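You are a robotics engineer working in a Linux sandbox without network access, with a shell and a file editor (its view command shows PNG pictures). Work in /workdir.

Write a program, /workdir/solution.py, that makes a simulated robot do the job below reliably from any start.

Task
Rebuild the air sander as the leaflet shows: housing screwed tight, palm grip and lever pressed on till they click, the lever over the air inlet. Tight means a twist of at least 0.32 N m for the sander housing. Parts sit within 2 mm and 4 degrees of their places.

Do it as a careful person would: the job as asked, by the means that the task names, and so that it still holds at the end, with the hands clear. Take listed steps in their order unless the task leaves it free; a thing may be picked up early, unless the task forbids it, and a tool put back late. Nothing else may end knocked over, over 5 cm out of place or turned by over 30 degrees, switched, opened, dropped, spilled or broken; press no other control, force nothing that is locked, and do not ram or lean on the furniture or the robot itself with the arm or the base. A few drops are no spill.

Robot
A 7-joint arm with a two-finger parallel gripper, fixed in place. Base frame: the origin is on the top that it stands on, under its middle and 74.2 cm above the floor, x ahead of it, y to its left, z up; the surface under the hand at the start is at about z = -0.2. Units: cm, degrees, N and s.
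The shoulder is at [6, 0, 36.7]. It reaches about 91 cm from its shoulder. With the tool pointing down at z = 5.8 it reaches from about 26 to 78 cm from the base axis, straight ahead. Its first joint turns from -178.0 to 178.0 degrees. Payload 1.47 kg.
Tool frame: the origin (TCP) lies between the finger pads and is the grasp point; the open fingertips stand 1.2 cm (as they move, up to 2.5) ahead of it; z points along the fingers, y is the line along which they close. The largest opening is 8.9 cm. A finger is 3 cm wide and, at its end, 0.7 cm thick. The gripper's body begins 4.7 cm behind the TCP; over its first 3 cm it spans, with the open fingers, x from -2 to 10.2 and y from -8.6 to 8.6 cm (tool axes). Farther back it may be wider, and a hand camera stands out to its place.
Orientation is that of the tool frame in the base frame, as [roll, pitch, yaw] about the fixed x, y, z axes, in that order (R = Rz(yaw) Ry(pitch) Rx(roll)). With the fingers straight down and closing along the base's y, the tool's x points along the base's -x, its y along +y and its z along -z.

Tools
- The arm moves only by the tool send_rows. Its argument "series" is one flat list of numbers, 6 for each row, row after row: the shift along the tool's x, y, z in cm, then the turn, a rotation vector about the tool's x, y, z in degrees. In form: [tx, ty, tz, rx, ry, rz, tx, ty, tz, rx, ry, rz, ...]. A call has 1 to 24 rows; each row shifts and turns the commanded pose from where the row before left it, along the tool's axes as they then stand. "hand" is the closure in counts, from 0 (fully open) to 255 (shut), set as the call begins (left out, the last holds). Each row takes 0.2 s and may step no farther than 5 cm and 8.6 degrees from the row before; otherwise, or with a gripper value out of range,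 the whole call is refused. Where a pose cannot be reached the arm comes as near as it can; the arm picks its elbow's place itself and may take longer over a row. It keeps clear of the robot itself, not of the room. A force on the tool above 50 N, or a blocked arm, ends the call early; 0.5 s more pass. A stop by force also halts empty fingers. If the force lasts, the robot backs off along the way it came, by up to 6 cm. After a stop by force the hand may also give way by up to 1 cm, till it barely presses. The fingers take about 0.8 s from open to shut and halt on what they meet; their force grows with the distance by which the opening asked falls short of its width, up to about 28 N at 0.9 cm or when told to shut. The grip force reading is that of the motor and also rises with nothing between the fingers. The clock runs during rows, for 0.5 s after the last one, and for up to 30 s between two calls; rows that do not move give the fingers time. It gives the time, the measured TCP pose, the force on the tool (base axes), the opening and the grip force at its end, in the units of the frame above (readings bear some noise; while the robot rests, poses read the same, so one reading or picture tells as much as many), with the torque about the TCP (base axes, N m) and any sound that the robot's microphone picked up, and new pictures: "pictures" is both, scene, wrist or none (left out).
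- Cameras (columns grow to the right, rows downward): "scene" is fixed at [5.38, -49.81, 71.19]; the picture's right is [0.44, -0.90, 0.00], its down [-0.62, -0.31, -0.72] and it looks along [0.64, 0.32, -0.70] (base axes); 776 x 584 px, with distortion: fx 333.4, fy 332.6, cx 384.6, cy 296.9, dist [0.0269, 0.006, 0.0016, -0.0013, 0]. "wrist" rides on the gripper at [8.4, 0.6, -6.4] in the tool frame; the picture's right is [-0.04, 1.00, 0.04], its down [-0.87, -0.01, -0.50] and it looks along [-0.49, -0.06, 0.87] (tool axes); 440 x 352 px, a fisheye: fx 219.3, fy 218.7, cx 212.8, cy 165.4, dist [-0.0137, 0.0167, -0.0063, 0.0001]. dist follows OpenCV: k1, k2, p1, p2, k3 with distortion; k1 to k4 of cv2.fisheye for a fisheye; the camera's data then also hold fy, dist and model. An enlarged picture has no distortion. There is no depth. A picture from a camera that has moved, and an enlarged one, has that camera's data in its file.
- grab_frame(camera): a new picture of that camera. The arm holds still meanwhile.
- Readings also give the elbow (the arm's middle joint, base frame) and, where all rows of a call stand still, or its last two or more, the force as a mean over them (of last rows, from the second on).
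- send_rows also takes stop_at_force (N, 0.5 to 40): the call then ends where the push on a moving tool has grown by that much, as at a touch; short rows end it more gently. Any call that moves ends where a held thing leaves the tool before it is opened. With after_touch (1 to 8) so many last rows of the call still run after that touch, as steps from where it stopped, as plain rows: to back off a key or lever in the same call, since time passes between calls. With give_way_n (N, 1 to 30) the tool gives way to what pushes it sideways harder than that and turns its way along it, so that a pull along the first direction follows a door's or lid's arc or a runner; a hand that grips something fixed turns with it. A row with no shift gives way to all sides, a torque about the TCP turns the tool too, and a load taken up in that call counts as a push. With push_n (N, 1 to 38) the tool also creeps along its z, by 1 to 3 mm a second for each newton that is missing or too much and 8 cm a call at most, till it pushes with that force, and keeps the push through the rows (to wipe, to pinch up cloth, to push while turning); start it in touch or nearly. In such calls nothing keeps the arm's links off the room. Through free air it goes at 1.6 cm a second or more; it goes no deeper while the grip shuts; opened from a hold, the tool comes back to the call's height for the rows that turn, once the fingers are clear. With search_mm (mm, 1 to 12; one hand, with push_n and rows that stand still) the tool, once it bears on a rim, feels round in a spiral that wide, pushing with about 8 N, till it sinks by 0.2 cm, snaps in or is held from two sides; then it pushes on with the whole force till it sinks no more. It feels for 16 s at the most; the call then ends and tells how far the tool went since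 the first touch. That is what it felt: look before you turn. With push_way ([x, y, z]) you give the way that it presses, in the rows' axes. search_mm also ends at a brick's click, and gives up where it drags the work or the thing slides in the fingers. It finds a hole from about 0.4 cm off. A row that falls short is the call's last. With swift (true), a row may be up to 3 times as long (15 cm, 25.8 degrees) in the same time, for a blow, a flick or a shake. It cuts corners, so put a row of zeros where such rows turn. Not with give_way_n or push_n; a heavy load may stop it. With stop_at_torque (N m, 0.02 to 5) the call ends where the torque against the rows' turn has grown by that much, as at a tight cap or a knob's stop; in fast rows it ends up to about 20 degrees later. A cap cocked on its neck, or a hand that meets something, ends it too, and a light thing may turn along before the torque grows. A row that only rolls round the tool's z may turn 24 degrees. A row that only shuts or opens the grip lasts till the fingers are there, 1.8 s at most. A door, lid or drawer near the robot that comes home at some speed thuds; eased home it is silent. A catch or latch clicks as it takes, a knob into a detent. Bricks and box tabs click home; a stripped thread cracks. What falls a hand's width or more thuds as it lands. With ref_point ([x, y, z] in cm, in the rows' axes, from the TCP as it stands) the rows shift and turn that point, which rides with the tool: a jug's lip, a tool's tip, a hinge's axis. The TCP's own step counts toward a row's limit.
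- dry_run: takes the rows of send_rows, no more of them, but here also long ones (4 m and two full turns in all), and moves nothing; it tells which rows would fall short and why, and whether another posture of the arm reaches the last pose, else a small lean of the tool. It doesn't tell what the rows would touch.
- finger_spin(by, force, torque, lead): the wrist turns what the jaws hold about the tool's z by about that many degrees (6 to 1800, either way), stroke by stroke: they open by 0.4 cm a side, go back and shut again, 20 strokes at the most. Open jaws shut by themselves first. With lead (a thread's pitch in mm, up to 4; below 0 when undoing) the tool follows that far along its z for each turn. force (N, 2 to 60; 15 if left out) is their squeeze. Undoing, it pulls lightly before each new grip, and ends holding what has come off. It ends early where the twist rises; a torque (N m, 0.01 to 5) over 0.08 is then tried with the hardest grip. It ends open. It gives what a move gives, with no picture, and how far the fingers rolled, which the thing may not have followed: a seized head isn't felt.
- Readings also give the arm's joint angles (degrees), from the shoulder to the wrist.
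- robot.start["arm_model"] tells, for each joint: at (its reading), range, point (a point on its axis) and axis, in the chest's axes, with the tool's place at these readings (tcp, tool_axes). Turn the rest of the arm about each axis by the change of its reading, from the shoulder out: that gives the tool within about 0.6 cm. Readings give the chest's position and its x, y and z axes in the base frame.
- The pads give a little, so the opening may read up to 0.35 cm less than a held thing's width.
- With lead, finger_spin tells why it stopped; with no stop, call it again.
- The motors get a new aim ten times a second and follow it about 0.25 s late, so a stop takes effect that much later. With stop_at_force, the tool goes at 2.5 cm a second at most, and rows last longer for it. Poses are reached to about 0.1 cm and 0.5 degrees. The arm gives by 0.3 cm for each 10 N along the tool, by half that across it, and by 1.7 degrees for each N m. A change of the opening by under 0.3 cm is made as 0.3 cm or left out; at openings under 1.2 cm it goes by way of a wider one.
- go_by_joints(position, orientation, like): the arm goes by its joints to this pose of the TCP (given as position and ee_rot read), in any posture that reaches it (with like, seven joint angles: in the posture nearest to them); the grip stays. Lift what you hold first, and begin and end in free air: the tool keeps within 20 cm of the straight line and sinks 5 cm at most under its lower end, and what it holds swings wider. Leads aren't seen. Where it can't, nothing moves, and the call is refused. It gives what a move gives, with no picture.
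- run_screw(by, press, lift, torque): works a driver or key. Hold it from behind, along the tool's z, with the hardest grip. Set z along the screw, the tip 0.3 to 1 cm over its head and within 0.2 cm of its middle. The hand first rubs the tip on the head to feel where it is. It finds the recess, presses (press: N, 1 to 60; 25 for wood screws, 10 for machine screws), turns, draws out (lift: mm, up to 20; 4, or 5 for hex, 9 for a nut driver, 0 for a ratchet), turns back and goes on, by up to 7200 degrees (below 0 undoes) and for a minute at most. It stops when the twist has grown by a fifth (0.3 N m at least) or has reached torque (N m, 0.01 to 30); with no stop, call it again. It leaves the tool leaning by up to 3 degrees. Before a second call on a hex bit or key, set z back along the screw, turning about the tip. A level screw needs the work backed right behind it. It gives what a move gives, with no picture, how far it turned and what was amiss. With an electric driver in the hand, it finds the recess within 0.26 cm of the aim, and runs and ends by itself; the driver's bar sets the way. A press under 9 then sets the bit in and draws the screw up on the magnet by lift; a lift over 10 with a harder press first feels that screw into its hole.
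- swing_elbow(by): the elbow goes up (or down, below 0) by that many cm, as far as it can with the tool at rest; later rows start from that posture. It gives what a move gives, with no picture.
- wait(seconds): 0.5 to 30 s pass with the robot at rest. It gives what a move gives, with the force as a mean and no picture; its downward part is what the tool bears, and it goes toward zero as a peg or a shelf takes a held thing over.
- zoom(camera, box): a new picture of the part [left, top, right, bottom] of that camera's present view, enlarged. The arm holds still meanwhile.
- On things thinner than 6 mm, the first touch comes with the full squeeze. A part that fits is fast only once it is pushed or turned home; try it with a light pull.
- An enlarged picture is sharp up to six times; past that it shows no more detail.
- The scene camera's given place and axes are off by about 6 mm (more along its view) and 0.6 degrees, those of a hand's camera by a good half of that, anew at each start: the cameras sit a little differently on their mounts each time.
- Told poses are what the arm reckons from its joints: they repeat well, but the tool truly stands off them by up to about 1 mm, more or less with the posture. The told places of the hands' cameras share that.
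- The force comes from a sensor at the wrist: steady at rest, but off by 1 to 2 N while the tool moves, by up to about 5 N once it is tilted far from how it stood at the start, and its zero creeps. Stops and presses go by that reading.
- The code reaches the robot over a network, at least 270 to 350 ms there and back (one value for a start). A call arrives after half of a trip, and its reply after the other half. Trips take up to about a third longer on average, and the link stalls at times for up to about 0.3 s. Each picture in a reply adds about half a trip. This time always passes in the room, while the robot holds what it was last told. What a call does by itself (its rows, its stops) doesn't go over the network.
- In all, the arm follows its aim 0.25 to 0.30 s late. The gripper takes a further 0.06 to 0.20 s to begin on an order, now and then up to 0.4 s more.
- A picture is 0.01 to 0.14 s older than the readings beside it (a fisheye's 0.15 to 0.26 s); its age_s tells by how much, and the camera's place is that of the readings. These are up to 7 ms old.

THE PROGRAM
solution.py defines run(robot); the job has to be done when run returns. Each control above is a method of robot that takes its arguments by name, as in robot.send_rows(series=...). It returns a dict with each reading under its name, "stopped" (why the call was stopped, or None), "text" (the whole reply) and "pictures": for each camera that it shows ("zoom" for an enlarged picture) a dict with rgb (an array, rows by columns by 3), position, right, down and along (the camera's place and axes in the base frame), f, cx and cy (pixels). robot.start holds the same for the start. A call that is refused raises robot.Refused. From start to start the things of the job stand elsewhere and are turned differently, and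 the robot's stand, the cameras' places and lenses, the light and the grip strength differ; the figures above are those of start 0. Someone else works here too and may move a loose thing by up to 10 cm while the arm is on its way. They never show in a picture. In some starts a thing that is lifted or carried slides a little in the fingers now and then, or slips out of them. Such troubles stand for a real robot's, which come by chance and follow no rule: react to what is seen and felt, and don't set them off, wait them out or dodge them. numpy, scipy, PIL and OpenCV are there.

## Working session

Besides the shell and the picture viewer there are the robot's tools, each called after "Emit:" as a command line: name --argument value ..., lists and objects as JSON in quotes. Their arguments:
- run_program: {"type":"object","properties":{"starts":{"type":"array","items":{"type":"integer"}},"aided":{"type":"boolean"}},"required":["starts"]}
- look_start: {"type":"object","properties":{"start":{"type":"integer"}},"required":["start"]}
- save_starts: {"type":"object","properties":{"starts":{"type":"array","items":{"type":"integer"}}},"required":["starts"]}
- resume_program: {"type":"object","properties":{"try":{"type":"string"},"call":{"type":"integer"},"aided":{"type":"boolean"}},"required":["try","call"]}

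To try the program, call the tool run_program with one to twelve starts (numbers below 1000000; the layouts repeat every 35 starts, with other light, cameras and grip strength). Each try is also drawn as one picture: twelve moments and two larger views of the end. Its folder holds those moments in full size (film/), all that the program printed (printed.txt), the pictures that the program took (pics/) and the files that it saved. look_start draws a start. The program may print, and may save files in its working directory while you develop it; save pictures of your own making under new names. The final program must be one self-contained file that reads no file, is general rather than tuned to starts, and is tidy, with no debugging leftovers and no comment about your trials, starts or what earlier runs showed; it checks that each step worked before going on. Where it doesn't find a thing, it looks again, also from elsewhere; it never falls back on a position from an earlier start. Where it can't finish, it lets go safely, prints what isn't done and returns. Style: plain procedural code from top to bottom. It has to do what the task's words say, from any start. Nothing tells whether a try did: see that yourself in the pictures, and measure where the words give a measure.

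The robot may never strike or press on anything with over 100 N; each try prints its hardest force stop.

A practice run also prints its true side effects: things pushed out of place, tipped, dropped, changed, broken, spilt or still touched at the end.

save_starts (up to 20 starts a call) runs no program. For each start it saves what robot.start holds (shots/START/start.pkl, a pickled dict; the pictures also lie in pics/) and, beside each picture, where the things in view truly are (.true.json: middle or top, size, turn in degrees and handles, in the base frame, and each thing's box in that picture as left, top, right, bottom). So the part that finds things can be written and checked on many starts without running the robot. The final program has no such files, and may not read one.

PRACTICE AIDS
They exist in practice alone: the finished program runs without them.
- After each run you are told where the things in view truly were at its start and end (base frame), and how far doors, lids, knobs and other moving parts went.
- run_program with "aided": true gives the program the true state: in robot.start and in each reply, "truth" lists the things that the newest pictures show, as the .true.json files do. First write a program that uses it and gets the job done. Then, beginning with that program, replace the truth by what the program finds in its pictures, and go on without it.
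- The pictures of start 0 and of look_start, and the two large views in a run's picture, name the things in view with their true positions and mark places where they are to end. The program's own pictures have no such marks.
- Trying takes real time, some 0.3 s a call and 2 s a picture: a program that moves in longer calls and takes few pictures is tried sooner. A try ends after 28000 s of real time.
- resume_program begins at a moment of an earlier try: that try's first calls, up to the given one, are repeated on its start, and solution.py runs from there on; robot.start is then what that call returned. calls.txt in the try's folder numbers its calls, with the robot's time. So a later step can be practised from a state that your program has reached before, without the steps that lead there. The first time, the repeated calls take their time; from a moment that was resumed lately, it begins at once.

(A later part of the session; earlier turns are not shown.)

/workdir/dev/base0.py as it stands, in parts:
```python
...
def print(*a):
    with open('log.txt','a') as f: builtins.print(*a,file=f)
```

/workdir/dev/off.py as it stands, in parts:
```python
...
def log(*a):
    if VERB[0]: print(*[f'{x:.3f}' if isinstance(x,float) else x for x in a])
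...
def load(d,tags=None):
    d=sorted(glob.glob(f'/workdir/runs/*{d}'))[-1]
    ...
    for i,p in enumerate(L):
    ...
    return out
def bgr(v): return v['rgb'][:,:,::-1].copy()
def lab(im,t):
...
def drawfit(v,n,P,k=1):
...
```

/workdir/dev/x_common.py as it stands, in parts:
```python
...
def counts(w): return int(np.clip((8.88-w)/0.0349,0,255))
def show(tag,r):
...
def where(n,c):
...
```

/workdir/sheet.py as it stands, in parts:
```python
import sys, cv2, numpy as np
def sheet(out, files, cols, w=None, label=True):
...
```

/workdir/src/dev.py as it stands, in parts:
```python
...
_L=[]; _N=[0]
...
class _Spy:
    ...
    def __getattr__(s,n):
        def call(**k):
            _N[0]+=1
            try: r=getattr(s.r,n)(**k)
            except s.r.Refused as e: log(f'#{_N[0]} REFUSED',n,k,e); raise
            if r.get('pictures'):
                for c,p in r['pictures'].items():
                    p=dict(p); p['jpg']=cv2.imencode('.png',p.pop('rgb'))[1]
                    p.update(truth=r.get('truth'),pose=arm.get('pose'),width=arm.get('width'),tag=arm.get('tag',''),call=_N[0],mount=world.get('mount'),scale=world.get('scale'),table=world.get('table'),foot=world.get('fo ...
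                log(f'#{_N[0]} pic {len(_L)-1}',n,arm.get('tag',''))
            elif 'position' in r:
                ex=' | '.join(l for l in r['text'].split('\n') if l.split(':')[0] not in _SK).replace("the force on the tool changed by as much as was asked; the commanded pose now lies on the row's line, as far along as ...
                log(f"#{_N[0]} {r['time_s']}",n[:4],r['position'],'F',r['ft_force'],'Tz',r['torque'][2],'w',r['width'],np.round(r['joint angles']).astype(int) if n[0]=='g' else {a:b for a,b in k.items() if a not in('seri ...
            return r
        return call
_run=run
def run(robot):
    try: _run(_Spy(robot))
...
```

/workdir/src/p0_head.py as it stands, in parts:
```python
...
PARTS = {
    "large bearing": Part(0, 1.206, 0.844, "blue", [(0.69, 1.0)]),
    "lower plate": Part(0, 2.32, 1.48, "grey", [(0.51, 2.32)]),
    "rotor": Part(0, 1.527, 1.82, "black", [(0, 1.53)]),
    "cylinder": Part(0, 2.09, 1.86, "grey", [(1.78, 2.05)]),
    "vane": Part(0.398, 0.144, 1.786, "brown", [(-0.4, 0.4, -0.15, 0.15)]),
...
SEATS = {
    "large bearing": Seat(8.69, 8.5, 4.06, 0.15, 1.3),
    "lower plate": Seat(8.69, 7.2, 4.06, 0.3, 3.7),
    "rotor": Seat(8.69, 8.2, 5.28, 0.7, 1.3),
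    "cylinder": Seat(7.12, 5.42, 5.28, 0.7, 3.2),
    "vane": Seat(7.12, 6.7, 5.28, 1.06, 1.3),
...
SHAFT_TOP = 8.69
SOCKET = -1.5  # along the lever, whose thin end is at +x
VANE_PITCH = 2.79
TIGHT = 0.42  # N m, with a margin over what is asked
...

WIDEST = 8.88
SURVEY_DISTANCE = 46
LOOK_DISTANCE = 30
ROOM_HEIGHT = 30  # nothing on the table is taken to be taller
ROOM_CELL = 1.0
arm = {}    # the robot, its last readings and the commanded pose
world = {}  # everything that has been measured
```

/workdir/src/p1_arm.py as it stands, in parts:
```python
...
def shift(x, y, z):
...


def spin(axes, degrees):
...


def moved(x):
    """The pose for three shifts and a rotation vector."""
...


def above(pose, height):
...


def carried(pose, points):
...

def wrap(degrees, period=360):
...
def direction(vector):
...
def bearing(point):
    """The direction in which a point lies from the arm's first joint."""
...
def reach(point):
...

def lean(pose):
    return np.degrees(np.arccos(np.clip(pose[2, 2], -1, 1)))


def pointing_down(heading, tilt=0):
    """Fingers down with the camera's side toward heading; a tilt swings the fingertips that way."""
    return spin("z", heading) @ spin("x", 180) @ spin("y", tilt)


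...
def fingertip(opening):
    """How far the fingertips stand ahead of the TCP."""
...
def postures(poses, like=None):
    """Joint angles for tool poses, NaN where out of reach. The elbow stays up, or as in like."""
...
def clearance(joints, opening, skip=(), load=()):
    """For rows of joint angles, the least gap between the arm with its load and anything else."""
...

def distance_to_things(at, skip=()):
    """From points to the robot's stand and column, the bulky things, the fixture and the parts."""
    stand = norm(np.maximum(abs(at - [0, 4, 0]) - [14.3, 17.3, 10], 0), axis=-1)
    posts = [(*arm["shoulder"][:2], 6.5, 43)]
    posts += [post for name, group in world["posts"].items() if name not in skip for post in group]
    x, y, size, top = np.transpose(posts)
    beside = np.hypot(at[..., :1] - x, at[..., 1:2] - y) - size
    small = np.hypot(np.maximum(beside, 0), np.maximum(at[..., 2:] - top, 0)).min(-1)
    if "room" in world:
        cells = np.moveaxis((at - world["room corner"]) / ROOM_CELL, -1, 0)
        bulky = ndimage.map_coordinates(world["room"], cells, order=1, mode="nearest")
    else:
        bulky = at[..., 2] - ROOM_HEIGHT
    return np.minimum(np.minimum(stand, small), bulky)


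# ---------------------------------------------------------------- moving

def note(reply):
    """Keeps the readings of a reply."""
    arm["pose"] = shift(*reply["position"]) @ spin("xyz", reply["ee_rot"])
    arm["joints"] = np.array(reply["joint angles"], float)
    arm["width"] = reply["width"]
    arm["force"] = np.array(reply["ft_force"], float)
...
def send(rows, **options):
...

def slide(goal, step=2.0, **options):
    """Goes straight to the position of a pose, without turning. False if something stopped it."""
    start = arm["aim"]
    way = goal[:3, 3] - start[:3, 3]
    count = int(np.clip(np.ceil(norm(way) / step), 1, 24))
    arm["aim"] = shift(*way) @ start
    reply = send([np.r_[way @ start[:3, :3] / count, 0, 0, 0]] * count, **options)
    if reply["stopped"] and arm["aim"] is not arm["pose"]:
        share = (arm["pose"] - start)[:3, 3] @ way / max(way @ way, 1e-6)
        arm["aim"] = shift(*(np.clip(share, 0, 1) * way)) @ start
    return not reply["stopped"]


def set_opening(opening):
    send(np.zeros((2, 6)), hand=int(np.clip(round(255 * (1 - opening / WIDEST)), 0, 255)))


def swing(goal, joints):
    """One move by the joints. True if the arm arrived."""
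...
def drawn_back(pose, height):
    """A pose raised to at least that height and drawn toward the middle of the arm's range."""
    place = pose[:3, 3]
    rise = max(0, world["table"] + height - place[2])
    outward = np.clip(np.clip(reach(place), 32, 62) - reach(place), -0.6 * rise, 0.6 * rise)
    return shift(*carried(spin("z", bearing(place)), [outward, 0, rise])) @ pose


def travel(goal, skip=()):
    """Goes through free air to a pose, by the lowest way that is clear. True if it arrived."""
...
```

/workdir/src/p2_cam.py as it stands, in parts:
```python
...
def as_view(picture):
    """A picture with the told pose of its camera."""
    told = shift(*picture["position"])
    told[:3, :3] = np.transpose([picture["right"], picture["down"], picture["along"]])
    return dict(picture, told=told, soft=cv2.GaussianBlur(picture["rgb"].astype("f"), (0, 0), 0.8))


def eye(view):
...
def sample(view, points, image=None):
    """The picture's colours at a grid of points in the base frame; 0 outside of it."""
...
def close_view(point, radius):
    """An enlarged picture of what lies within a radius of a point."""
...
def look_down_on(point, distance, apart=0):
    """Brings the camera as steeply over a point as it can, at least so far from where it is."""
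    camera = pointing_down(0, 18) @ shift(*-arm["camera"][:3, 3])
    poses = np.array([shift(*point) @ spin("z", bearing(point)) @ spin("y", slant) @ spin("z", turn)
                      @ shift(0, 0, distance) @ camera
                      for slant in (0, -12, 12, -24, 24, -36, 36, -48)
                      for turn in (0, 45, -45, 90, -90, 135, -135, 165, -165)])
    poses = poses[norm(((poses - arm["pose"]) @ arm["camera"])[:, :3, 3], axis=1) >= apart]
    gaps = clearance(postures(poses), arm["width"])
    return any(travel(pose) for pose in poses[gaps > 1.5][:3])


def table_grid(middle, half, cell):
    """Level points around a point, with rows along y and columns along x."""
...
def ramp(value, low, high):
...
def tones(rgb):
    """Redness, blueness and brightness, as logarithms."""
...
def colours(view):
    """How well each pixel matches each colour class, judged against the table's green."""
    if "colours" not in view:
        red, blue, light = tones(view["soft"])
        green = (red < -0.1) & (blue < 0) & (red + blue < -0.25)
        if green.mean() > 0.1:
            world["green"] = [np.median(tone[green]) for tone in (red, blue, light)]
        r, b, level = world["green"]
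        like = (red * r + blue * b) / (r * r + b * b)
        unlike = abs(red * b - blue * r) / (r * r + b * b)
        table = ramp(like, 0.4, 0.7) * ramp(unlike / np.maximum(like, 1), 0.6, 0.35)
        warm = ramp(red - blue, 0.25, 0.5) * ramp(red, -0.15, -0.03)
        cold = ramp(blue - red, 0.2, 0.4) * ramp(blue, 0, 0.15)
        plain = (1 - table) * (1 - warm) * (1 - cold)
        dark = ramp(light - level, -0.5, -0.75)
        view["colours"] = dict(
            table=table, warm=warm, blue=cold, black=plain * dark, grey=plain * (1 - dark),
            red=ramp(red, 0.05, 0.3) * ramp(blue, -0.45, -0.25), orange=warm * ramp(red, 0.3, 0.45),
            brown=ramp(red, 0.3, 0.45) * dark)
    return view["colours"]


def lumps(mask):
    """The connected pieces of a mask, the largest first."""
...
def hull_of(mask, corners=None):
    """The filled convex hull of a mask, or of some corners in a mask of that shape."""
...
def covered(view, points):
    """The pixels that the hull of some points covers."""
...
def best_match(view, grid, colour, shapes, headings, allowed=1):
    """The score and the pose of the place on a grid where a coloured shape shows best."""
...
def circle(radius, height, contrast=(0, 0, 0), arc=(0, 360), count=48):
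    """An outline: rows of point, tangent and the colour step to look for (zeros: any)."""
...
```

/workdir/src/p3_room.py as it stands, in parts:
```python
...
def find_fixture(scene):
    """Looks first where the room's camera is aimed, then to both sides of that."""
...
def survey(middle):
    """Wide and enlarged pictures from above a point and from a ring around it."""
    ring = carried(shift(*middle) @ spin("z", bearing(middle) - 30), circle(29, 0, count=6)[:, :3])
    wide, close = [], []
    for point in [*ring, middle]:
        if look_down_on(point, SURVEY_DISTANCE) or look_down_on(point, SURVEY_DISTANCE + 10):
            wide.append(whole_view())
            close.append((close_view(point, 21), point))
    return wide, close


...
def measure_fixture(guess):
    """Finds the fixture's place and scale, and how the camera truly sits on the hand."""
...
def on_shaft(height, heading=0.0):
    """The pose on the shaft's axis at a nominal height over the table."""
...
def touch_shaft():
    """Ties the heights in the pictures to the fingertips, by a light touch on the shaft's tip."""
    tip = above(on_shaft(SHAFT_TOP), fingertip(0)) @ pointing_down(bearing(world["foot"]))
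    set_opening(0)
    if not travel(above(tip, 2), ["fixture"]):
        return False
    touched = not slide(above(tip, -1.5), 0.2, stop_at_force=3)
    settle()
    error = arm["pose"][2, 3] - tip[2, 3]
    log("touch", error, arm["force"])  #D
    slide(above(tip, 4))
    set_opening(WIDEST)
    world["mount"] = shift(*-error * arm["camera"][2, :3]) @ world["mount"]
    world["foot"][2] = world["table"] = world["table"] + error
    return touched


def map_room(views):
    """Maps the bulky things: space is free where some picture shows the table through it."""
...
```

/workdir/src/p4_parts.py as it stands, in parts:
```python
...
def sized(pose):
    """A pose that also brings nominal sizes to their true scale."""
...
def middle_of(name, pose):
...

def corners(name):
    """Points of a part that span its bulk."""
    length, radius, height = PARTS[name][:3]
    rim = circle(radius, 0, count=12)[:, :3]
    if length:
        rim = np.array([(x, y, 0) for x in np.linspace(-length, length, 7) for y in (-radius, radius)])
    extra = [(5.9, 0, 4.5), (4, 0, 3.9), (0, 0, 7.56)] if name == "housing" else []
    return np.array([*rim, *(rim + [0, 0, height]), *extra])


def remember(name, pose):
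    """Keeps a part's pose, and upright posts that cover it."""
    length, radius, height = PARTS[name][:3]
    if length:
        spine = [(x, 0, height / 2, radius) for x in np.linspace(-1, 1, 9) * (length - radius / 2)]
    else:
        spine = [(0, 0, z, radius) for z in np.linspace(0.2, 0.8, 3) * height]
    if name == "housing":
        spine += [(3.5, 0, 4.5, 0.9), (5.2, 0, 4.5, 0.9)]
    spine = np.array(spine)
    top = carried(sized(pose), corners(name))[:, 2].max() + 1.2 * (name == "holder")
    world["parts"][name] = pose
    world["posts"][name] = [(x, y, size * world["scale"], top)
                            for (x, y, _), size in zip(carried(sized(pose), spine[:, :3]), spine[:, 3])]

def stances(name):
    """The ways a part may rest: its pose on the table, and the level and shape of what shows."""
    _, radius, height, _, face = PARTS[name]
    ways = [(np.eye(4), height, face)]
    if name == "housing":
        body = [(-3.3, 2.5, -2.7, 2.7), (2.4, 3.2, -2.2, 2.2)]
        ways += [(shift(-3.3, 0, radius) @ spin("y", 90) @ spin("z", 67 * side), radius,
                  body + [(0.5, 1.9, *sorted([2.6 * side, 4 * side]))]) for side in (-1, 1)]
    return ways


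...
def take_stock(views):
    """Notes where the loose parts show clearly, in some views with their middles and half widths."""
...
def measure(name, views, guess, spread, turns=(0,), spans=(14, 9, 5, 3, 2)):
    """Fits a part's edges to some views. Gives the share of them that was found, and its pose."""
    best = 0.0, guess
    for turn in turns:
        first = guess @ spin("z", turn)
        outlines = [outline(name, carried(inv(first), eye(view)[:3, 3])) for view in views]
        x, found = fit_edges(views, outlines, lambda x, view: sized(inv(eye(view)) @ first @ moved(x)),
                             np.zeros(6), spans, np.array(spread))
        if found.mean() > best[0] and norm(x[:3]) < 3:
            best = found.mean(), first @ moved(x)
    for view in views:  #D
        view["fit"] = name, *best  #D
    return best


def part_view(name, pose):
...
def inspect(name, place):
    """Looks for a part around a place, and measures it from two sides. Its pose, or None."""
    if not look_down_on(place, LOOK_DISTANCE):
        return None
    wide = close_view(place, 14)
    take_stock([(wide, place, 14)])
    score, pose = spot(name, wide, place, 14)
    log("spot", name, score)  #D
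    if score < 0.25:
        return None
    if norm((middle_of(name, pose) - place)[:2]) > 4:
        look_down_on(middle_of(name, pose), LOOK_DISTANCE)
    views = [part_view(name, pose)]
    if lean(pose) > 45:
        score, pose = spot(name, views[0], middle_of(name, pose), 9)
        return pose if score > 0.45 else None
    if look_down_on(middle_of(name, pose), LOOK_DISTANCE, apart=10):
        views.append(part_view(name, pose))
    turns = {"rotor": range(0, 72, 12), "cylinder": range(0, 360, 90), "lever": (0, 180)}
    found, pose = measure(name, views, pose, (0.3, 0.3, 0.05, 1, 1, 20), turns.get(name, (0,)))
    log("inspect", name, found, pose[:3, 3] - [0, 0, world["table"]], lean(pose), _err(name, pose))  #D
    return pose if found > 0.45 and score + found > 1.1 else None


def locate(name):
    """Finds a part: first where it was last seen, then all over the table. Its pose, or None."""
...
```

View /workdir/v/a.png

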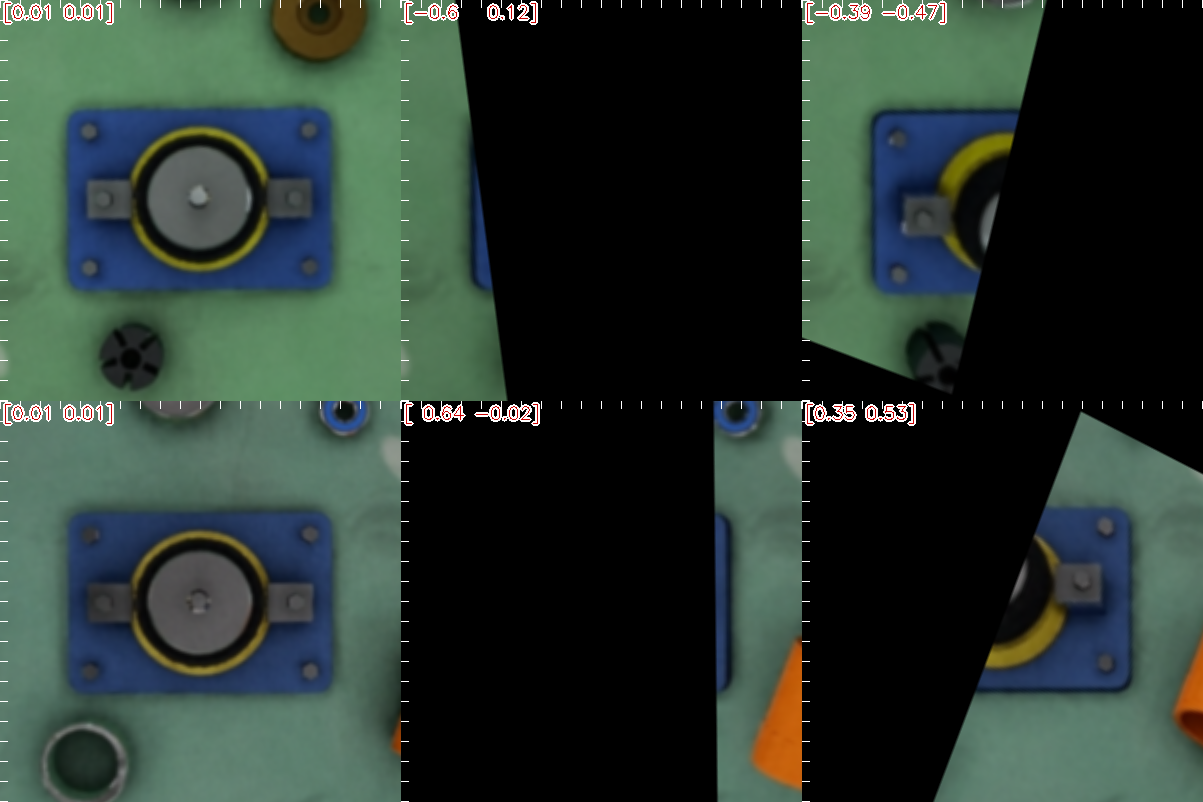

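```bash
cd /workdir && python3 - <<'E'
s=open('src/p1_arm.py').read()
a=s.index("def distance_to_things"); b=s.index("# ---------------------------------------------------------------- moving")
s=s[:a]+'''def distance_to_things(at, skip=()):
    """From points to the bulky things and to the blocks that stand for all the others.

    A block is x, y, heading, half length, half width, rounding and top.
    """
    x, y, heading, length, width, rounding, top = np.transpose(
        [block for name, group in world["blocks"].items() if name not in skip for block in group])
    local = (at[..., :1] - x + 1j * (at[..., 1:2] - y)) * np.exp(-1j * np.radians(heading))
    beside = np.hypot((abs(local.real) - length).clip(0), (abs(local.imag) - width).clip(0))
    small = np.hypot((beside - rounding).clip(0), (at[..., 2:] - top).clip(0)).min(-1)
    if "room" not in world:
        return np.minimum(small, at[..., 2] - ROOM_HEIGHT)
    cells = np.moveaxis((at - world["floor"][0, 0]) / ROOM_CELL, -1, 0)
    return np.minimum(small, ndimage.map_coordinates(world["room"], cells, order=1, mode="nearest"))


def room_at(poses, opening, skip=()):
    """The clearance at each of some tool poses, for an arm that comes down to it from above."""
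    gaps = clearance(postures([*poses, *above(np.array(poses), HOVER)]), opening, skip)
    return gaps.reshape(2, -1).min(0)


'''+s[b:]
s=s.replace('''def pointing_down(heading, tilt=0):''','''def pointing_down(heading, tilt=0, roll=0):''').replace('spin("x", 180) @ spin("y", tilt)','spin("x", 180 + roll) @ spin("y", tilt)')
s=s.replace('''def lean(pose):''','''def heading_of(pose):
    return direction(pose[..., :3, 0])


def lean(pose):''')
s=s.replace('''def slide(goal, step=2.0, **options):
    """Goes straight to the position of a pose, without turning. False if something stopped it."""
    start = arm["aim"]
    way = goal[:3, 3] - start[:3, 3]
''','''def slide(way, step=2.0, **options):
    """Shifts the commanded pose along a straight way. False if something stopped it."""
    start, way = arm["aim"], np.array(way, float)
''')
s=s.replace('''def set_opening(''','''def rise(height, step=2.0, **options):
    return slide([0, 0, height], step, **options)


def set_opening(''')
s=s.replace('''    rise = max(0, world["table"] + height - place[2])
    outward = np.clip(np.clip(reach(place), 32, 62) - reach(place), -0.6 * rise, 0.6 * rise)
    return shift(*carried(spin("z", bearing(place)), [outward, 0, rise])) @ pose''','''    up = max(0, world["table"] + height - place[2])
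    outward = np.clip(np.clip(reach(place), 32, 62) - reach(place), -0.6 * up, 0.6 * up)
    return shift(*carried(spin("z", bearing(place)), [outward, 0, up])) @ pose''')
open('src/p1_arm.py','w').write(s)

s=open('src/p0_head.py').read()
s=s.replace("WIDEST = 8.88\n","WIDEST = 8.88\nHOVER = 4.5\n")
open('src/p0_head.py','w').write(s)

s=open('src/p2_cam.py').read()
s=s.replace("            brown=ramp(red, 0.3, 0.45) * dark)","            brown=ramp(red, 0.3, 0.45) * dark, any=1 - table)")
open('src/p2_cam.py','w').write(s)

s=open('src/p3_room.py').read()
s=s.replace("touched = not slide(above(tip, -1.5), 0.2, stop_at_force=3)","touched = not rise(-3.5, 0.2, stop_at_force=3)").replace("    slide(above(tip, 4))\n","    rise(4)\n")
s=s.replace("close.append((close_view(point, 21), point))","close.append((close_view(point, 21), point, 22))")
s+='''def block_fixture(radius, top):
    """Lets the work on the fixture count as a post of that nominal size."""
    x, y, z = on_shaft(top)[:3, 3]
    world["blocks"]["fixture"] = [(x, y, 0, 0, 0, radius * world["scale"], z)]


def block_plate(view):
    """Lets the fixture's plate and its clamps count as blocks."""
    _, pose = best_match(view, table_grid(world["foot"], 11, 0.2), "any", [(-6.7, 6.7, -4.7, 4.7)],
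                         range(0, 180, 3))
    world["blocks"]["plate"] = [
        (*world["foot"][:2], heading_of(pose), length, width, 0, world["table"] + top)
        for length, width, top in world["scale"] * np.array([(6.5, 4.5, 1.1), (5.6, 2.5, 2.2)])]


'''
open('src/p3_room.py','w').write(s)

s=open('src/p4_parts.py').read()
a=s.index("def corners"); b=s.index("def stances")
s=s[:a]+'''def corners(name):
    """Points that span a part's body, then those of the housing's inlet and stud."""
    length, radius, height = PARTS[name][:3]
    rim = circle(radius, 0, count=12)[:, :3]
    if length:
        rim = np.array([(x, y, 0) for x in np.linspace(-length, length, 6) for y in (-radius, radius)])
    extra = [(5.9, 0, 4.5), (3, -1, 5.5), (3, 1, 3.5), (0, 0, 7.56)] if name == "housing" else []
    return np.array([*rim, *(rim + [0, 0, height]), *extra])


def remember(name, pose):
    """Keeps a part's pose, and blocks that cover it."""
    world["parts"][name], world["blocks"][name] = pose, []
    points = carried(sized(pose), corners(name))
    disc = not PARTS[name].length and abs(pose[2, 2]) > 0.9
    for group, rounded in ((points[:24], disc), (points[24:], False))[:1 + (name == "housing")]:
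        middle, size, heading = cv2.minAreaRect(group[:, :2].astype("f"))
        shape = (0, 0, 0.52 * max(size)) if rounded else (size[0] / 2, size[1] / 2, 0)
        top = group[:, 2].max() + 1.2 * (name == "holder")
        world["blocks"][name].append((*middle, heading, *shape, top))


'''+s[b:]
s=s.replace('''    views = [part_view(name, pose)]
''','''    views = world["views"] = [part_view(name, pose)]
''')
s=s.replace('''        if found.mean() > best[0] and norm(x[:3]) < 3:
            best = found.mean(), first @ moved(x)
''','''        share = found.mean() - min(0.15, 0.01 * norm(x[3:5])) - (norm(x[:3]) > 3)
        if share > best[0]:
            best = share, first @ moved(x)
''')
open('src/p4_parts.py','w').write(s)
E
cat > src/p5_handle.py <<'E'
# ---------------------------------------------------------------- picking up and putting down

def width_of(name):
    return 2 * PARTS[name].radius * world["scale"]


def opening_for(width):
    return min(width + 1.2, WIDEST)


def holding(width):
    return abs(arm["width"] - width) < max(0.2, 0.25 * width)


def grasp_at(point, heading, tilt, roll, width):
    """The tool pose with the low end of the pads at a point, or as near as the table allows."""
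    tip = fingertip(width)
    pose = shift(*point) @ pointing_down(heading, tilt, roll) @ shift(np.clip(tilt / 20, -1, 1), 0, 0.5 - tip)
    ends = [(x, y * (width / 2 + 1.3), tip) for x in (-1.5, 1.5) for y in (-1, 1)]
    return above(pose, max(0, world["table"] + 0.15 - carried(pose, ends)[:, 2].min()))


def best_of(poses, costs, opening, skip):
    """The index of the tool pose with the least cost and room to spare, or None."""
    gaps = room_at(poses, opening, skip)
    costs = np.where(gaps > 0.15, costs - 60 * np.minimum(gaps, 1.2), np.inf)
    return None if np.isinf(costs.min()) else costs.argmin()


def look_again(name, pose):
    """The pose of a part from where the hand hovers, or None if it is no longer there."""
    view = part_view(name, pose)
    if lean(pose) > 45 or name == "holder":
        shown = covered(view, carried(sized(pose), corners(name)[:24]))
        share = colours(view)[PARTS[name].colour][shown].sum() / max(shown.sum(), 1)
        log("again", name, share)  #D
        return pose if share > 0.6 else None
    found, now = measure(name, [view], pose, (0.2, 0.2, 0.003, 0.05, 0.05, 5), spans=(12, 7, 4, 2))
    log("again", name, found, (now - pose)[:3, 3], lean(now))  #D
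    if found < 0.4 or norm((now - pose)[:3, 3]) > 0.5:
        return None
    return shift(*(now - pose)[:2, 3], 0) @ pose


def pick_up(name, pose, grasp, opening, skip):
    """Grips a part and lifts it. Gives its pose in the tool's frame, or None."""
    set_opening(WIDEST)
    if not travel(above(grasp, HOVER)):
        return None
    now = look_again(name, pose)
    if now is None:
        return None
    way = (now - pose + grasp - arm["pose"])[:3, 3]
    slide(way * [1, 1, 0.2], hand=counts(opening))
    if not rise(0.8 * way[2], 0.4, stop_at_force=4):
        rise(0.15)
    if arm["pose"][2, 3] - grasp[2, 3] < 1.3:
        send(np.zeros((4, 6)), hand=255)
    else:
        opening = 0
    held = inv(arm["pose"]) @ now
    gripped = 0.1 < arm["width"] < opening
    if gripped and rise(1.2, 0.4) and rise(HOVER - 1.2, 1.2) and arm["width"] > 0.1:
        world["blocks"].pop(name, None)
        arm["load"] = [np.c_[carried(sized(held), corners(name)), np.full(len(corners(name)), 0.3)]]
        return held
    let_go()
    rise(grasp[2, 3] + HOVER - arm["aim"][2, 3])
    return None


def let_go(room=1.2):
    send(np.zeros((4, 6)), hand=counts(arm["width"] + room))
    arm["load"] = []


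def free_places(name, stance):
    """Poses on the table for a part that rests as in stance, the handiest first."""
    middle = middle_of(name, stance) * [1, 1, 0]
    inland = ndimage.distance_transform_edt(hull_of(lumps(world["bare"])[0])) * ROOM_CELL > 10
    spots = world["floor"][::3, ::3][(inland & (abs(reach(world["floor"]) - 46) < 22))[::3, ::3]]
    turns = np.repeat([np.arange(-180, 180, 22.5)], len(spots), 0).ravel()
    poses = np.tile([spin("z", turn) @ shift(*-middle) @ stance for turn in turns[:16]], (len(spots), 1, 1))
    poses[:, :2, 3] += np.repeat(spots[:, :2], 16, 0)
    points = (sized(poses) @ np.c_[corners(name), np.ones(len(corners(name)))].T)[:, :3].swapaxes(1, 2)
    cost = 0.1 * norm(points.mean(1) - middle, axis=1) + 0.005 * abs(turns)
    cost += (abs(reach(points) - 46) - 16).clip(0).max(1)
    cost += (5 - distance_to_things(points * [1, 1, 0], [name])).clip(0).max(1)
    cost += (14 - distance_to_things(points.mean(1) + [0, 0, 15], [name])).clip(0)
    return poses[np.argsort(cost)[:240]]


def set_down(name, held, places, later=()):
    """Puts the held part at the first of some places where that, and the later grasps, will do."""
    opening = opening_for(arm["width"])
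    gaps = np.min([room_at(places @ grasp, opening) for grasp in (inv(held), *later)], 0)
    for place in places[np.argsort(-np.minimum(gaps, 1.5), kind="stable")[:3]]:
        if arm["width"] > 0.1 and travel(above(place @ inv(held), HOVER)):
            break
    if arm["width"] > 0.1:
        lowest = carried(sized(arm["pose"] @ held), corners(name))[:, 2].min()
        rise(world["table"] - lowest - 0.4, 0.25, stop_at_force=3)
    remember(name, arm["pose"] @ held)
    let_go()
    slide(HOVER * (np.array([0, 0, 0.5]) - arm["aim"][:3, 2]), 1.5)


def loose_grasps(name, pose):
    """Grasps at any tilt for moving a part as it lies, and what each of them costs."""
    point, width = middle_of(name, pose), width_of(name)
    tilts = (0, 10, -10, 20, -20, 30, -30, 40, 50, 60)
    if PARTS[name].length or lean(pose) > 45:
        along = direction(pose[:3, 0 if PARTS[name].length else 2])
        ways = [(along + back + askew, tilt, roll, abs(tilt) + 2 * abs(askew) + 2 * abs(roll))
                for back in (0, 180) for askew in (0, 15, -15, 30, -30, 45, -45) for tilt in tilts
                for roll in ((0,) if PARTS[name].length else (0, 15, -15, 30, -30))]
    else:
        ways = [(bearing(point) + turn, tilt, 0, abs(tilt) + 0.1 * abs(turn))
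                for turn in range(-165, 180, 15) for tilt in tilts]
    point = carried(sized(pose), {"housing": [0, 0, 2.1], "lever": [SOCKET, 0, 0]}.get(name, [0, 0, 0.5]))
    deeper = shift(0, 0, 0.6 * (name == "housing"))
    return [grasp_at(point, *way[:3], width) @ deeper for way in ways], np.array(ways)[:, 3]


def move_part(name, pose, places, later=()):
    """Lifts a part as it lies and puts it down elsewhere. False if there is no way to grip it."""
    grasps, costs = loose_grasps(name, pose)
    spare = min(width_of(name) + 2.6, WIDEST)
    for opening in (spare, opening_for(width_of(name))):
        best = best_of(grasps, costs, opening, [name])
        if best is not None:
            log("move", name, "cost", costs[best], "opening", opening)  #D
            held = pick_up(name, pose, grasps[best], opening, [name])
            if held is not None:
                set_down(name, held, places, later)
            return True
    return False


def stand_housing(pose):
    """Stands the lying housing on its open end, or first lays it where the hand has room for that."""
    toward_mouth, width = direction(-pose[:3, 2]), width_of("housing")
    point = carried(sized(pose), [0, 0, 2.4]) - [0, 0, 0.5]
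    grasps = [grasp_at(point, toward_mouth, 50, 0, width), grasp_at(point, toward_mouth + 180, -35, 0, width)]
    best = best_of(grasps, np.array([0, 50]), width + 1.8, ["housing"])
    if best is None:
        return move_part("housing", pose, free_places("housing", pose), [inv(pose) @ grasps[0]])
    held = pick_up("housing", pose, grasps[best], width + 1.8, ["housing"])
    if held is not None:
        top = inv(on_shaft(0)) @ working_grasps("housing", on_shaft(0))[0]
        set_down("housing", held, free_places("housing", shift(*point[:2], world["table"])), [top])
    return True


def key_point(name, pose):
    """The point of a part's underside that has to find its seat."""
    return carried(sized(pose), [SOCKET * (name == "lever"), 0, 0])


def working_grasps(name, pose):
    """The upright grasps with which a part can be put in its place."""
    turns = {"lever": (0, 180), "vane": (0,), "housing": (180, 0, 155, -155, 25, -25)}
    height = SEATS[name].hold * world["scale"] + fingertip(width_of(name))
    return np.array([shift(*key_point(name, pose) + [0, 0, height]) @ pointing_down(heading_of(pose) + turn)
                     @ shift(-1.05 * (name == "vane"), 0, 0) for turn in turns.get(name, range(0, 360, 15))])


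def plan_transfer(name, poses, homes):
    """The best part pose, grasp and home among the given ones, or None if none is in reach."""
    width, skip = opening_for(width_of(name)), [name, "holder"][:1 + (name == "vane")]
    wanted = bearing(world["foot"]) + 90 * (name == "housing")
    options = [(pose, grasp) for pose in poses for grasp in working_grasps(name, pose)]
    ends = [min(homes, key=lambda home: abs(wrap(heading_of(home @ inv(pose) @ grasp) - wanted)))
            for pose, grasp in options]
    tools = [end @ inv(levelled(pose)) @ grasp for end, (pose, grasp) in zip(ends, options)]
    grasps = np.array(options)[:, 1]
    costs = 0.2 * abs(wrap(heading_of(grasps) - bearing(grasps[:, :3, 3])))
    costs += 100 * (name == "housing") * abs(np.sin(np.radians(heading_of(grasps) - heading_of(poses[0]))))
    costs[room_at(tools, width, ["fixture"]) < 0.15] = np.inf
    best = best_of(grasps, costs, width, skip)
    return None if best is None else (*options[best], ends[best], tools[best])


def levelled(pose):
    return shift(*pose[:3, 3]) @ spin("z", heading_of(pose))


E
cat > src/p6_job.py <<'E'
# ---------------------------------------------------------------- putting parts on the work

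def height_of(point):
    """The nominal height of a point over the table."""
    return (point[2] - world["table"]) / world["scale"]


def sink_to(point, height, step, force):
    """Lowers the tool till a point of its frame is at a nominal height, or till it touches."""
    way = (height - height_of(carried(arm["pose"], point))) * world["scale"]
    rise(way, step, stop_at_force=force)
    return height_of(carried(arm["pose"], point))


def line_up(point, target):
    """Brings a point of the tool's frame down to a target, taking out the arm's lag on the way."""
    for height, gain in ((0.9, 1), (0.45, 0.7), (0, 0.7)):
        miss = target + [0, 0, height] - carried(arm["pose"], point)
        if not slide(miss * [gain, gain, 1], 0.5, stop_at_force=5):
            break
    log("lined up", 10 * (target - carried(arm["pose"], point)))  #D


def check_hold(name, held):
    """Measures how the part sits between the fingers. None if it does not sit fit to be put in."""
    centred = shift(0, -key_point(name, held)[1], 0) @ held
    pose = levelled(arm["pose"] @ centred)
    if PARTS[name].length:
        pose = pose @ spin("z", -wrap(heading_of(pose) - heading_of(arm["pose"]), 180))
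    found, now = measure(name, [part_view(name, pose)], pose, (0.1, 0.1, 0.1, 0.5, 0.5, 5))
    log("in hand", name, found, "d", 10 * (inv(arm["pose"]) @ (now - pose))[:3, 3], "axis",  #D
        np.degrees((inv(arm["pose"]) @ now)[:2, 2]), _err(name, now))  #D
    if name in ("vane", "housing"):
        return inv(arm["pose"]) @ pose
    return inv(arm["pose"]) @ now if found > 0.35 and lean(now) < 4 else None


def insert(name, held, home):
    """Lowers the held part onto the work and feels around if it catches. True if it went in."""
    seat, key = SEATS[name], key_point(name, held)
    target = np.r_[key_point(name, home)[:2], on_shaft(seat.meets + 0.3)[2, 3]]
    for aside in [np.zeros(3), *circle(0.07, 0, count=4)[:, :3], *circle(0.13, 0, count=7)[:, :3]]:
        line_up(key, target + aside)
        height = sink_to(key, seat.entered - 0.15, 0.2, 4)
        if height < seat.entered - 0.1:
            height = sink_to(key, seat.home - 0.1, 0.25, 7 if "bearing" in name else 3)
        log("insert", name, height, aside)  #D
        if height < seat.entered or not holding(width_of(name)):
            return holding(width_of(name))
        rise(target[2] + 1.3 - carried(arm["pose"], key)[2], 1)
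    return False


def bring(name, poses, homes):
    """Takes a part from one of its poses to one of its homes, and lets go there.

    True if it went in, False if not, and None if there is no upright grasp for it.
    """
    plan = plan_transfer(name, poses, homes)
    if plan is None:
        return None
    pose, grasp, home, tool = plan
    held = pick_up(name, pose, grasp, opening_for(width_of(name)), [name])
    if held is None:
        return False
    hover = above(tool, (max(SEATS[name].meets, SHAFT_TOP) - SEATS[name].home) * world["scale"] + 2)
    sits = check_hold(name, held) if travel(hover) and holding(width_of(name)) else None
    done = sits is not None and insert(name, sits, home)
    if done or arm["width"] < 0.1:
        let_go(0.6 if name == "vane" else 1.0)
    rise(max(0.5, hover[2, 3] - arm["aim"][2, 3]))
    if arm["load"]:
        set_down(name, held, free_places(name, levelled(pose)))
    return done


def put_on(name, homes):
    """Finds a part, makes it handy where need be, and puts it on the work."""
    for _ in range(8):
        pose = locate(name)
        if pose is None:
            return False
        if lean(pose) > 45:
            possible = stand_housing(pose)
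        else:
            done = bring(name, [pose], homes) if lean(pose) < 6 else None
            if done:
                world["loose"].discard(name)
                return True
            possible = done is False or move_part(name, pose, free_places(name, pose))
        if not possible:
            return False
    return False


def press(name, force, heading=None):
    """Pushes a part home with the fingertips. Gives by how much its top then stands proud."""
    seat = SEATS[name]
    top, tip = seat.home + PARTS[name].height, [0, 0, fingertip(seat.astride)]
    start = on_shaft(max(top + 0.6, SHAFT_TOP + 0.9))
    heading = bearing(world["foot"]) if heading is None else heading
    if not travel(above(start, tip[2] + 1.3) @ pointing_down(heading), ["fixture"]):
        return np.inf
    set_opening(seat.astride)
    line_up(tip, start[:3, 3])
    arm["heard"] = ""
    proud = sink_to(tip, top - 0.6, 0.25, 3) - top
    for _ in range(30):
        log("press", name, proud, arm["force"])  #D
        home = proud < 0.12 and force < 30 or any(word in arm["heard"] for word in ("snap", "click"))
        if home or proud < -0.4 or arm["force"][2] > force:
            break
        slide([*0.015 * arm["force"][:2], -0.3], 0.15)
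        proud = height_of(carried(arm["pose"], tip)) - top
    rise(start[2, 3] + tip[2] + 1.5 - arm["aim"][2, 3], 1)
    return proud


def fit_disc(name, force, headings=range(0, 360, 10)):
    """Puts a round part on the shaft and makes sure that it is home."""
    for _ in range(3):
        if not put_on(name, [on_shaft(SEATS[name].home, heading) for heading in headings]):
            return False
        proud = press(name, force)
        log("RESULT", name, proud, arm["heard"])  #D
        if proud > -0.4:
            return proud < 0.5
    return False


def rotor_slots():
    """The directions of the rotor's empty slots, seen from above; None if it cannot be made out."""
    rotor = on_shaft(SEATS["rotor"].home)
    if not look_down_on(middle_of("rotor", rotor), 18):
        return None
    view = part_view("rotor", rotor)
    found, rotor = measure("rotor", [view], rotor, (0.05, 0.05, 0.003, 0.05, 0.05, 20), range(0, 72, 9),
                           (9, 5, 3, 2))
    insides = [carried(sized(rotor) @ spin("z", slot), table_grid([1.12, 0, 1.79], 0.1, 0.05))
               for slot in range(0, 360, 72)]
    redness = np.array([tones(sample(view, inside))[0].mean() for inside in insides])
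    log("slots", found, heading_of(rotor), 10 * (rotor - on_shaft(5.28))[:3, 3], redness)  #D
    return (heading_of(rotor) + np.arange(0, 360, 72))[redness < 0.25] if found > 0.4 else None


def standing_vanes(holder):
    """The poses of the vanes in the holder, each both ways round."""
    poses = []
    for slot in range(-2, 3):
        guess = shift(*carried(sized(holder), [slot * VANE_PITCH, 0, 0.29])) @ spin("z", heading_of(holder) + 90)
        found, pose = measure("vane", world["views"], guess, (0.1, 0.1, 0.003, 0.05, 0.05, 10), spans=(5, 3, 2))
        log("vane", slot, found, 10 * (inv(guess) @ pose)[:3, 3], _err("vane", pose))  #D
        if found > 0.65:
            poses += [levelled(pose), levelled(pose) @ spin("z", 180)]
    return poses


def fit_vanes():
    """Fills the rotor's five slots."""
    for _ in range(16):
        slots = rotor_slots()
        if slots is None or not len(slots):
            return slots is not None
        homes = [on_shaft(SEATS["vane"].home, slot + 180) @ shift(-1.12 * world["scale"], 0, 0)
                 for slot in slots]
        holder = locate("holder")
        poses = [] if holder is None else standing_vanes(holder)
        if not poses:
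            return False
        if bring("vane", poses, homes) is None:
            world.setdefault("holder's place", holder)
            if not move_part("holder", holder, free_places("holder", holder)):
                return False
    return False


def return_holder():
    """Puts the holder back if it had to be moved into reach."""
    place = world.get("holder's place")
    for _ in range(0 if place is None else 3):
        pose = locate("holder")
        if pose is None:
            return False
        askew = wrap(heading_of(pose) - heading_of(place), 180)
        if norm((pose - place)[:3, 3]) < 2.5 and abs(askew) < 15:
            return True
        move_part("holder", pose, np.array([place, place @ spin("z", 180)]))
    return place is None


def screw_housing():
    """Puts the housing over the motor and turns it in half turns till it is tight."""
    if not put_on("housing", [on_shaft(SEATS["housing"].home, turn) for turn in range(0, 360, 2)]):
        return False
    block_fixture(6, 11.5)
    width = width_of("housing")
    bottom, height = [0, 0, fingertip(width) + SEATS["housing"].hold * world["scale"]], 3.88
    for _ in range(14):
        start = above(on_shaft(height), bottom[2]) @ pointing_down(bearing(world["foot"]) + 90)
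        if not swing(above(start, 2.6), postures([above(start, 2.6)])[0]):
            return False
        slide((start - arm["pose"])[:3, 3], 0.5, stop_at_force=8)
        send(np.zeros((3, 6)), hand=255)
        send([[0, 0, 0, 0, 0, 7.5]] * 24, push_n=4, stop_at_torque=0.15)
        for _ in range(25):
            if not 0.12 < abs(arm["twist"]) < TIGHT:
                break
            send([[0, 0, 0, 0, 0, 2], np.zeros(6)])
        twist, height = abs(arm["twist"]), height_of(carried(arm["pose"], bottom))
        log("stroke", height, twist)  #D
        turned = (heading_of(start) - heading_of(arm["pose"]) + 20) % 360 - 20
        let_go()
        rise(2.6)
        send([[0, 0, 0, 0, 0, -turned / 12]] * 12)
        arm["aim"] = arm["pose"]
        if twist >= TIGHT:
            rise(4)
            return height < SEATS["housing"].home + 0.2
    return False


def fit_palm_grip():
    return fit_disc("palm grip", 38)


def fit_lever():
    """Presses the lever on with its thin end over the inlet."""
    housing = on_shaft(SEATS["housing"].home)
    if not look_down_on(on_shaft(8)[:3, 3], 26):
        return False
    view = part_view("housing", housing)
    _, rough = best_match(view, table_grid(on_shaft(8)[:3, 3], 7, 0.1), "orange",
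                          [(3.3, 4.3, -0.7, 0.7)], range(0, 360, 4), norm(table_grid(0, 7, 0.1), axis=-1) < 0.15)
    log("inlet", _, heading_of(rough), _err("housing", on_shaft(3.35, heading_of(rough))))  #D
    inlet = heading_of(rough)
    if not put_on("lever", [on_shaft(SEATS["lever"].home, inlet) @ shift(-SOCKET * world["scale"], 0, 0)]):
        return False
    proud = press("lever", 38, bearing(world["foot"]) + wrap(inlet - bearing(world["foot"]), 180))
    log("RESULT lever", proud, arm["heard"])  #D
    return abs(proud) < 0.3


# ---------------------------------------------------------------- the job

def get_ready(robot):
    """Finds and measures the fixture, the parts and what stands around them."""
    start = robot.start
    arm.update(robot=robot, model=start["arm_model"], chest=start["chest position"], heard="", load=[])
    arm["shoulder"] = np.add(arm["chest"], arm["model"]["point"][0])
    note(start)
    arm["lens"] = as_view(start["pictures"]["wrist"])
    arm.update(aim=arm["pose"], camera=inv(arm["pose"]) @ arm["lens"]["told"])
    stand = [(0, 4, 0, 14.3, 17.3, 0, 10), (*arm["shoulder"][:2], 0, 0, 0, 6.5, 43)]
    world.clear()
    world.update(mount=np.eye(4), table=0.0, scale=1.05, blocks={"stand": stand}, parts={},
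                 loose=set(PARTS) - {"vane"})
    rise(max(0, 42 - arm["aim"][2, 3]), 4)
    world["foot"] = find_fixture(start["pictures"]["scene"])
    if world["foot"] is None:
        return False
    wide, close = survey(world["foot"])
    block_fixture(4, 10)
    map_room(wide)
    if not measure_fixture(world["foot"]) or not touch_shaft():
        return False
    map_room(wide)
    block_fixture(2.7, SHAFT_TOP)
    block_plate(close[-1][0])
    take_stock(close)
    return True


def run(robot):
    steps = [
        ("finding the fixture", lambda: get_ready(robot)),
        ("large bearing", lambda: fit_disc("large bearing", 38)),
        ("lower end plate", lambda: fit_disc("lower plate", 25)),
        ("rotor", lambda: fit_disc("rotor", 25, bearing(world["foot"]) + np.arange(36, 360, 72))),
        ("cylinder", lambda: fit_disc("cylinder", 25)),
        ("vanes", fit_vanes),
        ("upper end plate", lambda: fit_disc("upper plate", 25)),
        ("small bearing", lambda: fit_disc("small bearing", 38)),
        ("housing", screw_housing),
        ("palm grip", fit_palm_grip),
        ("lever", fit_lever),
        ("putting the vane holder back", return_holder),
    ]
    for number, (name, step) in enumerate(steps):
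        log("=====", name); arm["tag"] = name  #D
        if not step():
            print("Not done:", ", ".join(name for name, _ in steps[number:]))
            break
    else:
        print("The sander is rebuilt.")
    if "scale" in world and world["foot"] is not None:
        look_down_on(world["foot"], SURVEY_DISTANCE)
        _final()  #D


E
python3 - <<'E'
s=open('/workdir/src/p1_arm.py').read()
s=s.replace('''def set_opening(opening):
    send(np.zeros((2, 6)), hand=int(np.clip(round(255 * (1 - opening / WIDEST)), 0, 255)))
''','''def counts(opening):
    return int(np.clip(round(255 * (1 - opening / WIDEST)), 0, 255))


def set_opening(opening):
    if abs(opening - arm["width"]) > 0.1:
        send(np.zeros((2, 6)), hand=counts(opening))
''')
open('/workdir/src/p1_arm.py','w').write(s)
s=open('/workdir/src/p2_cam.py').read()
s=s.replace('''    camera = pointing_down(0, 18) @''','''    set_opening(WIDEST)
    camera = pointing_down(0, 18) @''')
s=s.replace('''    return dict(picture, told=told, soft=cv2.GaussianBlur(picture["rgb"].astype("f"), (0, 0), 0.8))''','''    return dict(picture, told=told, soft=cv2.GaussianBlur(picture["rgb"].astype("f"), (0, 0), 0.8))''')
open('/workdir/src/p2_cam.py','w').write(s)
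s=open('/workdir/src/p4_parts.py').read()
s=s.replace('''    for view in views:  #D
        view["fit"] = name, *best  #D
''','''    _fit(views, name, guess, best)  #D
''')
open('/workdir/src/p4_parts.py','w').write(s)
s=open('/workdir/src/dev.py').read()
s=s.replace("                    p=dict(p); p['jpg']","                    p['i']=len(_L); p=dict(p); p['jpg']")
s=s.replace("_run=run\n",'''_TN={'lower plate':'lower end plate','upper plate':'upper end plate','rotor':'slotted rotor','cylinder':'motor cylinder','vane':'rotor vane','holder':'vane holder','housing':'sander housing','lever':'throttle lever'}
def _fit(views,name,guess,best):
    import sys
    for v in views: _L[v['i']].setdefault('fits',[]).append((name,sys._getframe(2).f_code.co_name,guess,*best))
def _err(name,pose):
    T=[t for t in arm.get('truth') or [] if t['name']==_TN.get(name,name)]
    if not T: return ''
    m=middle_of(name,pose); t=min(T,key=lambda t:norm(m-t['centre']))
    if name=='housing': m=carried(sized(pose),[1.62,0,3.78])
    return f"TRUE err {np.round(10*(m-t['centre']),1)} yaw {wrap(heading_of(pose)-t['yaw'],{'rotor':72,'vane':180,'holder':180}.get(name,360)):.0f} tilt {t['tilt']}"
def _final():
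    arm['tag']='final'; close_view(on_shaft(8)[:3,3],9)
_run=run
''')
open('/workdir/src/dev.py','w').write(s)
open('/workdir/dev/off.py','a').write("def _fit(*a): pass\ndef _err(*a): return ''\n")
E
python3 build.py dev; python3 -c "
import json,glob,numpy as np
for s in range(35):
    T={}
    for c in ('scene','wrist'):
        for t in json.load(open(f'/workdir/shots/{s}/pics/000_{c}.true.json'))['things']: T[t['name']]=t
    print(s,' '.join(f\"{n.split()[0][:2]+n.split()[-1][:2]}{np.hypot(t['centre'][0]-6,t['centre'][1]):.0f}\"+('T' if t['tilt'] and 'hous' not in n else '') for n,t in T.items() if t['size'][2]<8 and n!='rotor vane' and 'box' not in n and (t['tilt'] and 'hous' not in n or not 26<np.hypot(t['centre'][0]-6,t['centre'][1])<68) and np.hypot(*t['centre'][:2])<100),end=' | ')
"
```

```text
1413 lines
0 mocy18 saho72 | 1 pagr71 | 2  | 3 thle76 | 4 labe79 thle69 | 5 lopl70 thle78 | 6 slro24 pagr80 thle70 | 7 smbe74 saho73 thle74 | 8 pagr81 vaho26 | 9 uppl23 smbe74 vaho26 | 10 lopl79 mocy82 thle71 | 11 saho69 | 12 labe69 slro20 pagr80 thle73 vaho25 | 13 slro81 uppl70 saho70 | 14 uppl82 smbe25 pagr18 | 15 slro72 thle79 | 16 vaho25 | 17 lopl74 saho18 | 18 thle74 | 19 pagr81 thle75 vaho24 | 20 slro23 mocy68 smbe79 thle73 | 21 slro76 thle19 vaho70 | 22 lopl68 slro25 saho78 thle73 | 23 thle70 | 24 mocy80 pagr20 thle69 | 25 mocy20 saho77 | 26 slro70 saho15 | 27 thle18 | 28 lopl23 pagr72 thle69 | 29 labe72 thle76 | 30 lopl70 | 31 lopl70 smbe81 saho16 vaho72 | 32 slro25 | 33 slro26 mocy73 thle75 | 34  | 
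```

```bash
cd /workdir && wc -l src/*.py
cat > lg.sh <<'E'
#!/bin/bash
# lg.sh start [grep pattern]
d=$(ls -d runs/*_start$1 | tail -1); echo $d
if [ -n "$2" ]; then grep -E "$2" $d/log.txt | cut -c1-${W:-170}; else grep -vE '^#|^travel|^vane |^press|^spot' $d/log.txt | cut -c1-${W:-170}; fi
E
chmod +x lg.sh
cat > dev/show.py <<'E'
exec(open('dev/off.py').read())
# show.py start sel [cols width]; sel: a-b,c or fit:<caller> or name:<part>
L=load('start'+sys.argv[1]); sel=sys.argv[2]; ims=[]
if ':' in sel:
    k,w=sel.split(':'); V=[v for v in L if any(f[{'name':0,'fit':1}[k]]==w for f in v.get('fits',[]))]
else:
    V=[]
    for s in sel.split(','):
        if s.startswith('last'): V+=L[-int(s[4:]):]
        else: a=[int(x) for x in s.split('-')]; V+=L[a[0]:a[-1]+1]
for v in V:
    im=bgr(v)
    for n,who,g,f,P in v.get('fits',[]):
        v['rgb']=im[:,:,::-1]; im=drawfit(v,n,P)
    ims.append(lab(im,f"{v['i']} {v['tag']} "+' '.join(f"{f[3]:.2f}" for f in v.get('fits',[]))))
sheet('v/a.png',ims,int(sys.argv[3]) if len(sys.argv)>3 else 5,int(sys.argv[4]) if len(sys.argv)>4 else 320)
E
```

```text
   47 src/dev.py
   68 src/p0_head.py
  257 src/p1_arm.py
  227 src/p2_cam.py
  153 src/p3_room.py
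  175 src/p4_parts.py
  187 src/p5_handle.py
  299 src/p6_job.py
   28 src/x_collect.py
 1441 total
```

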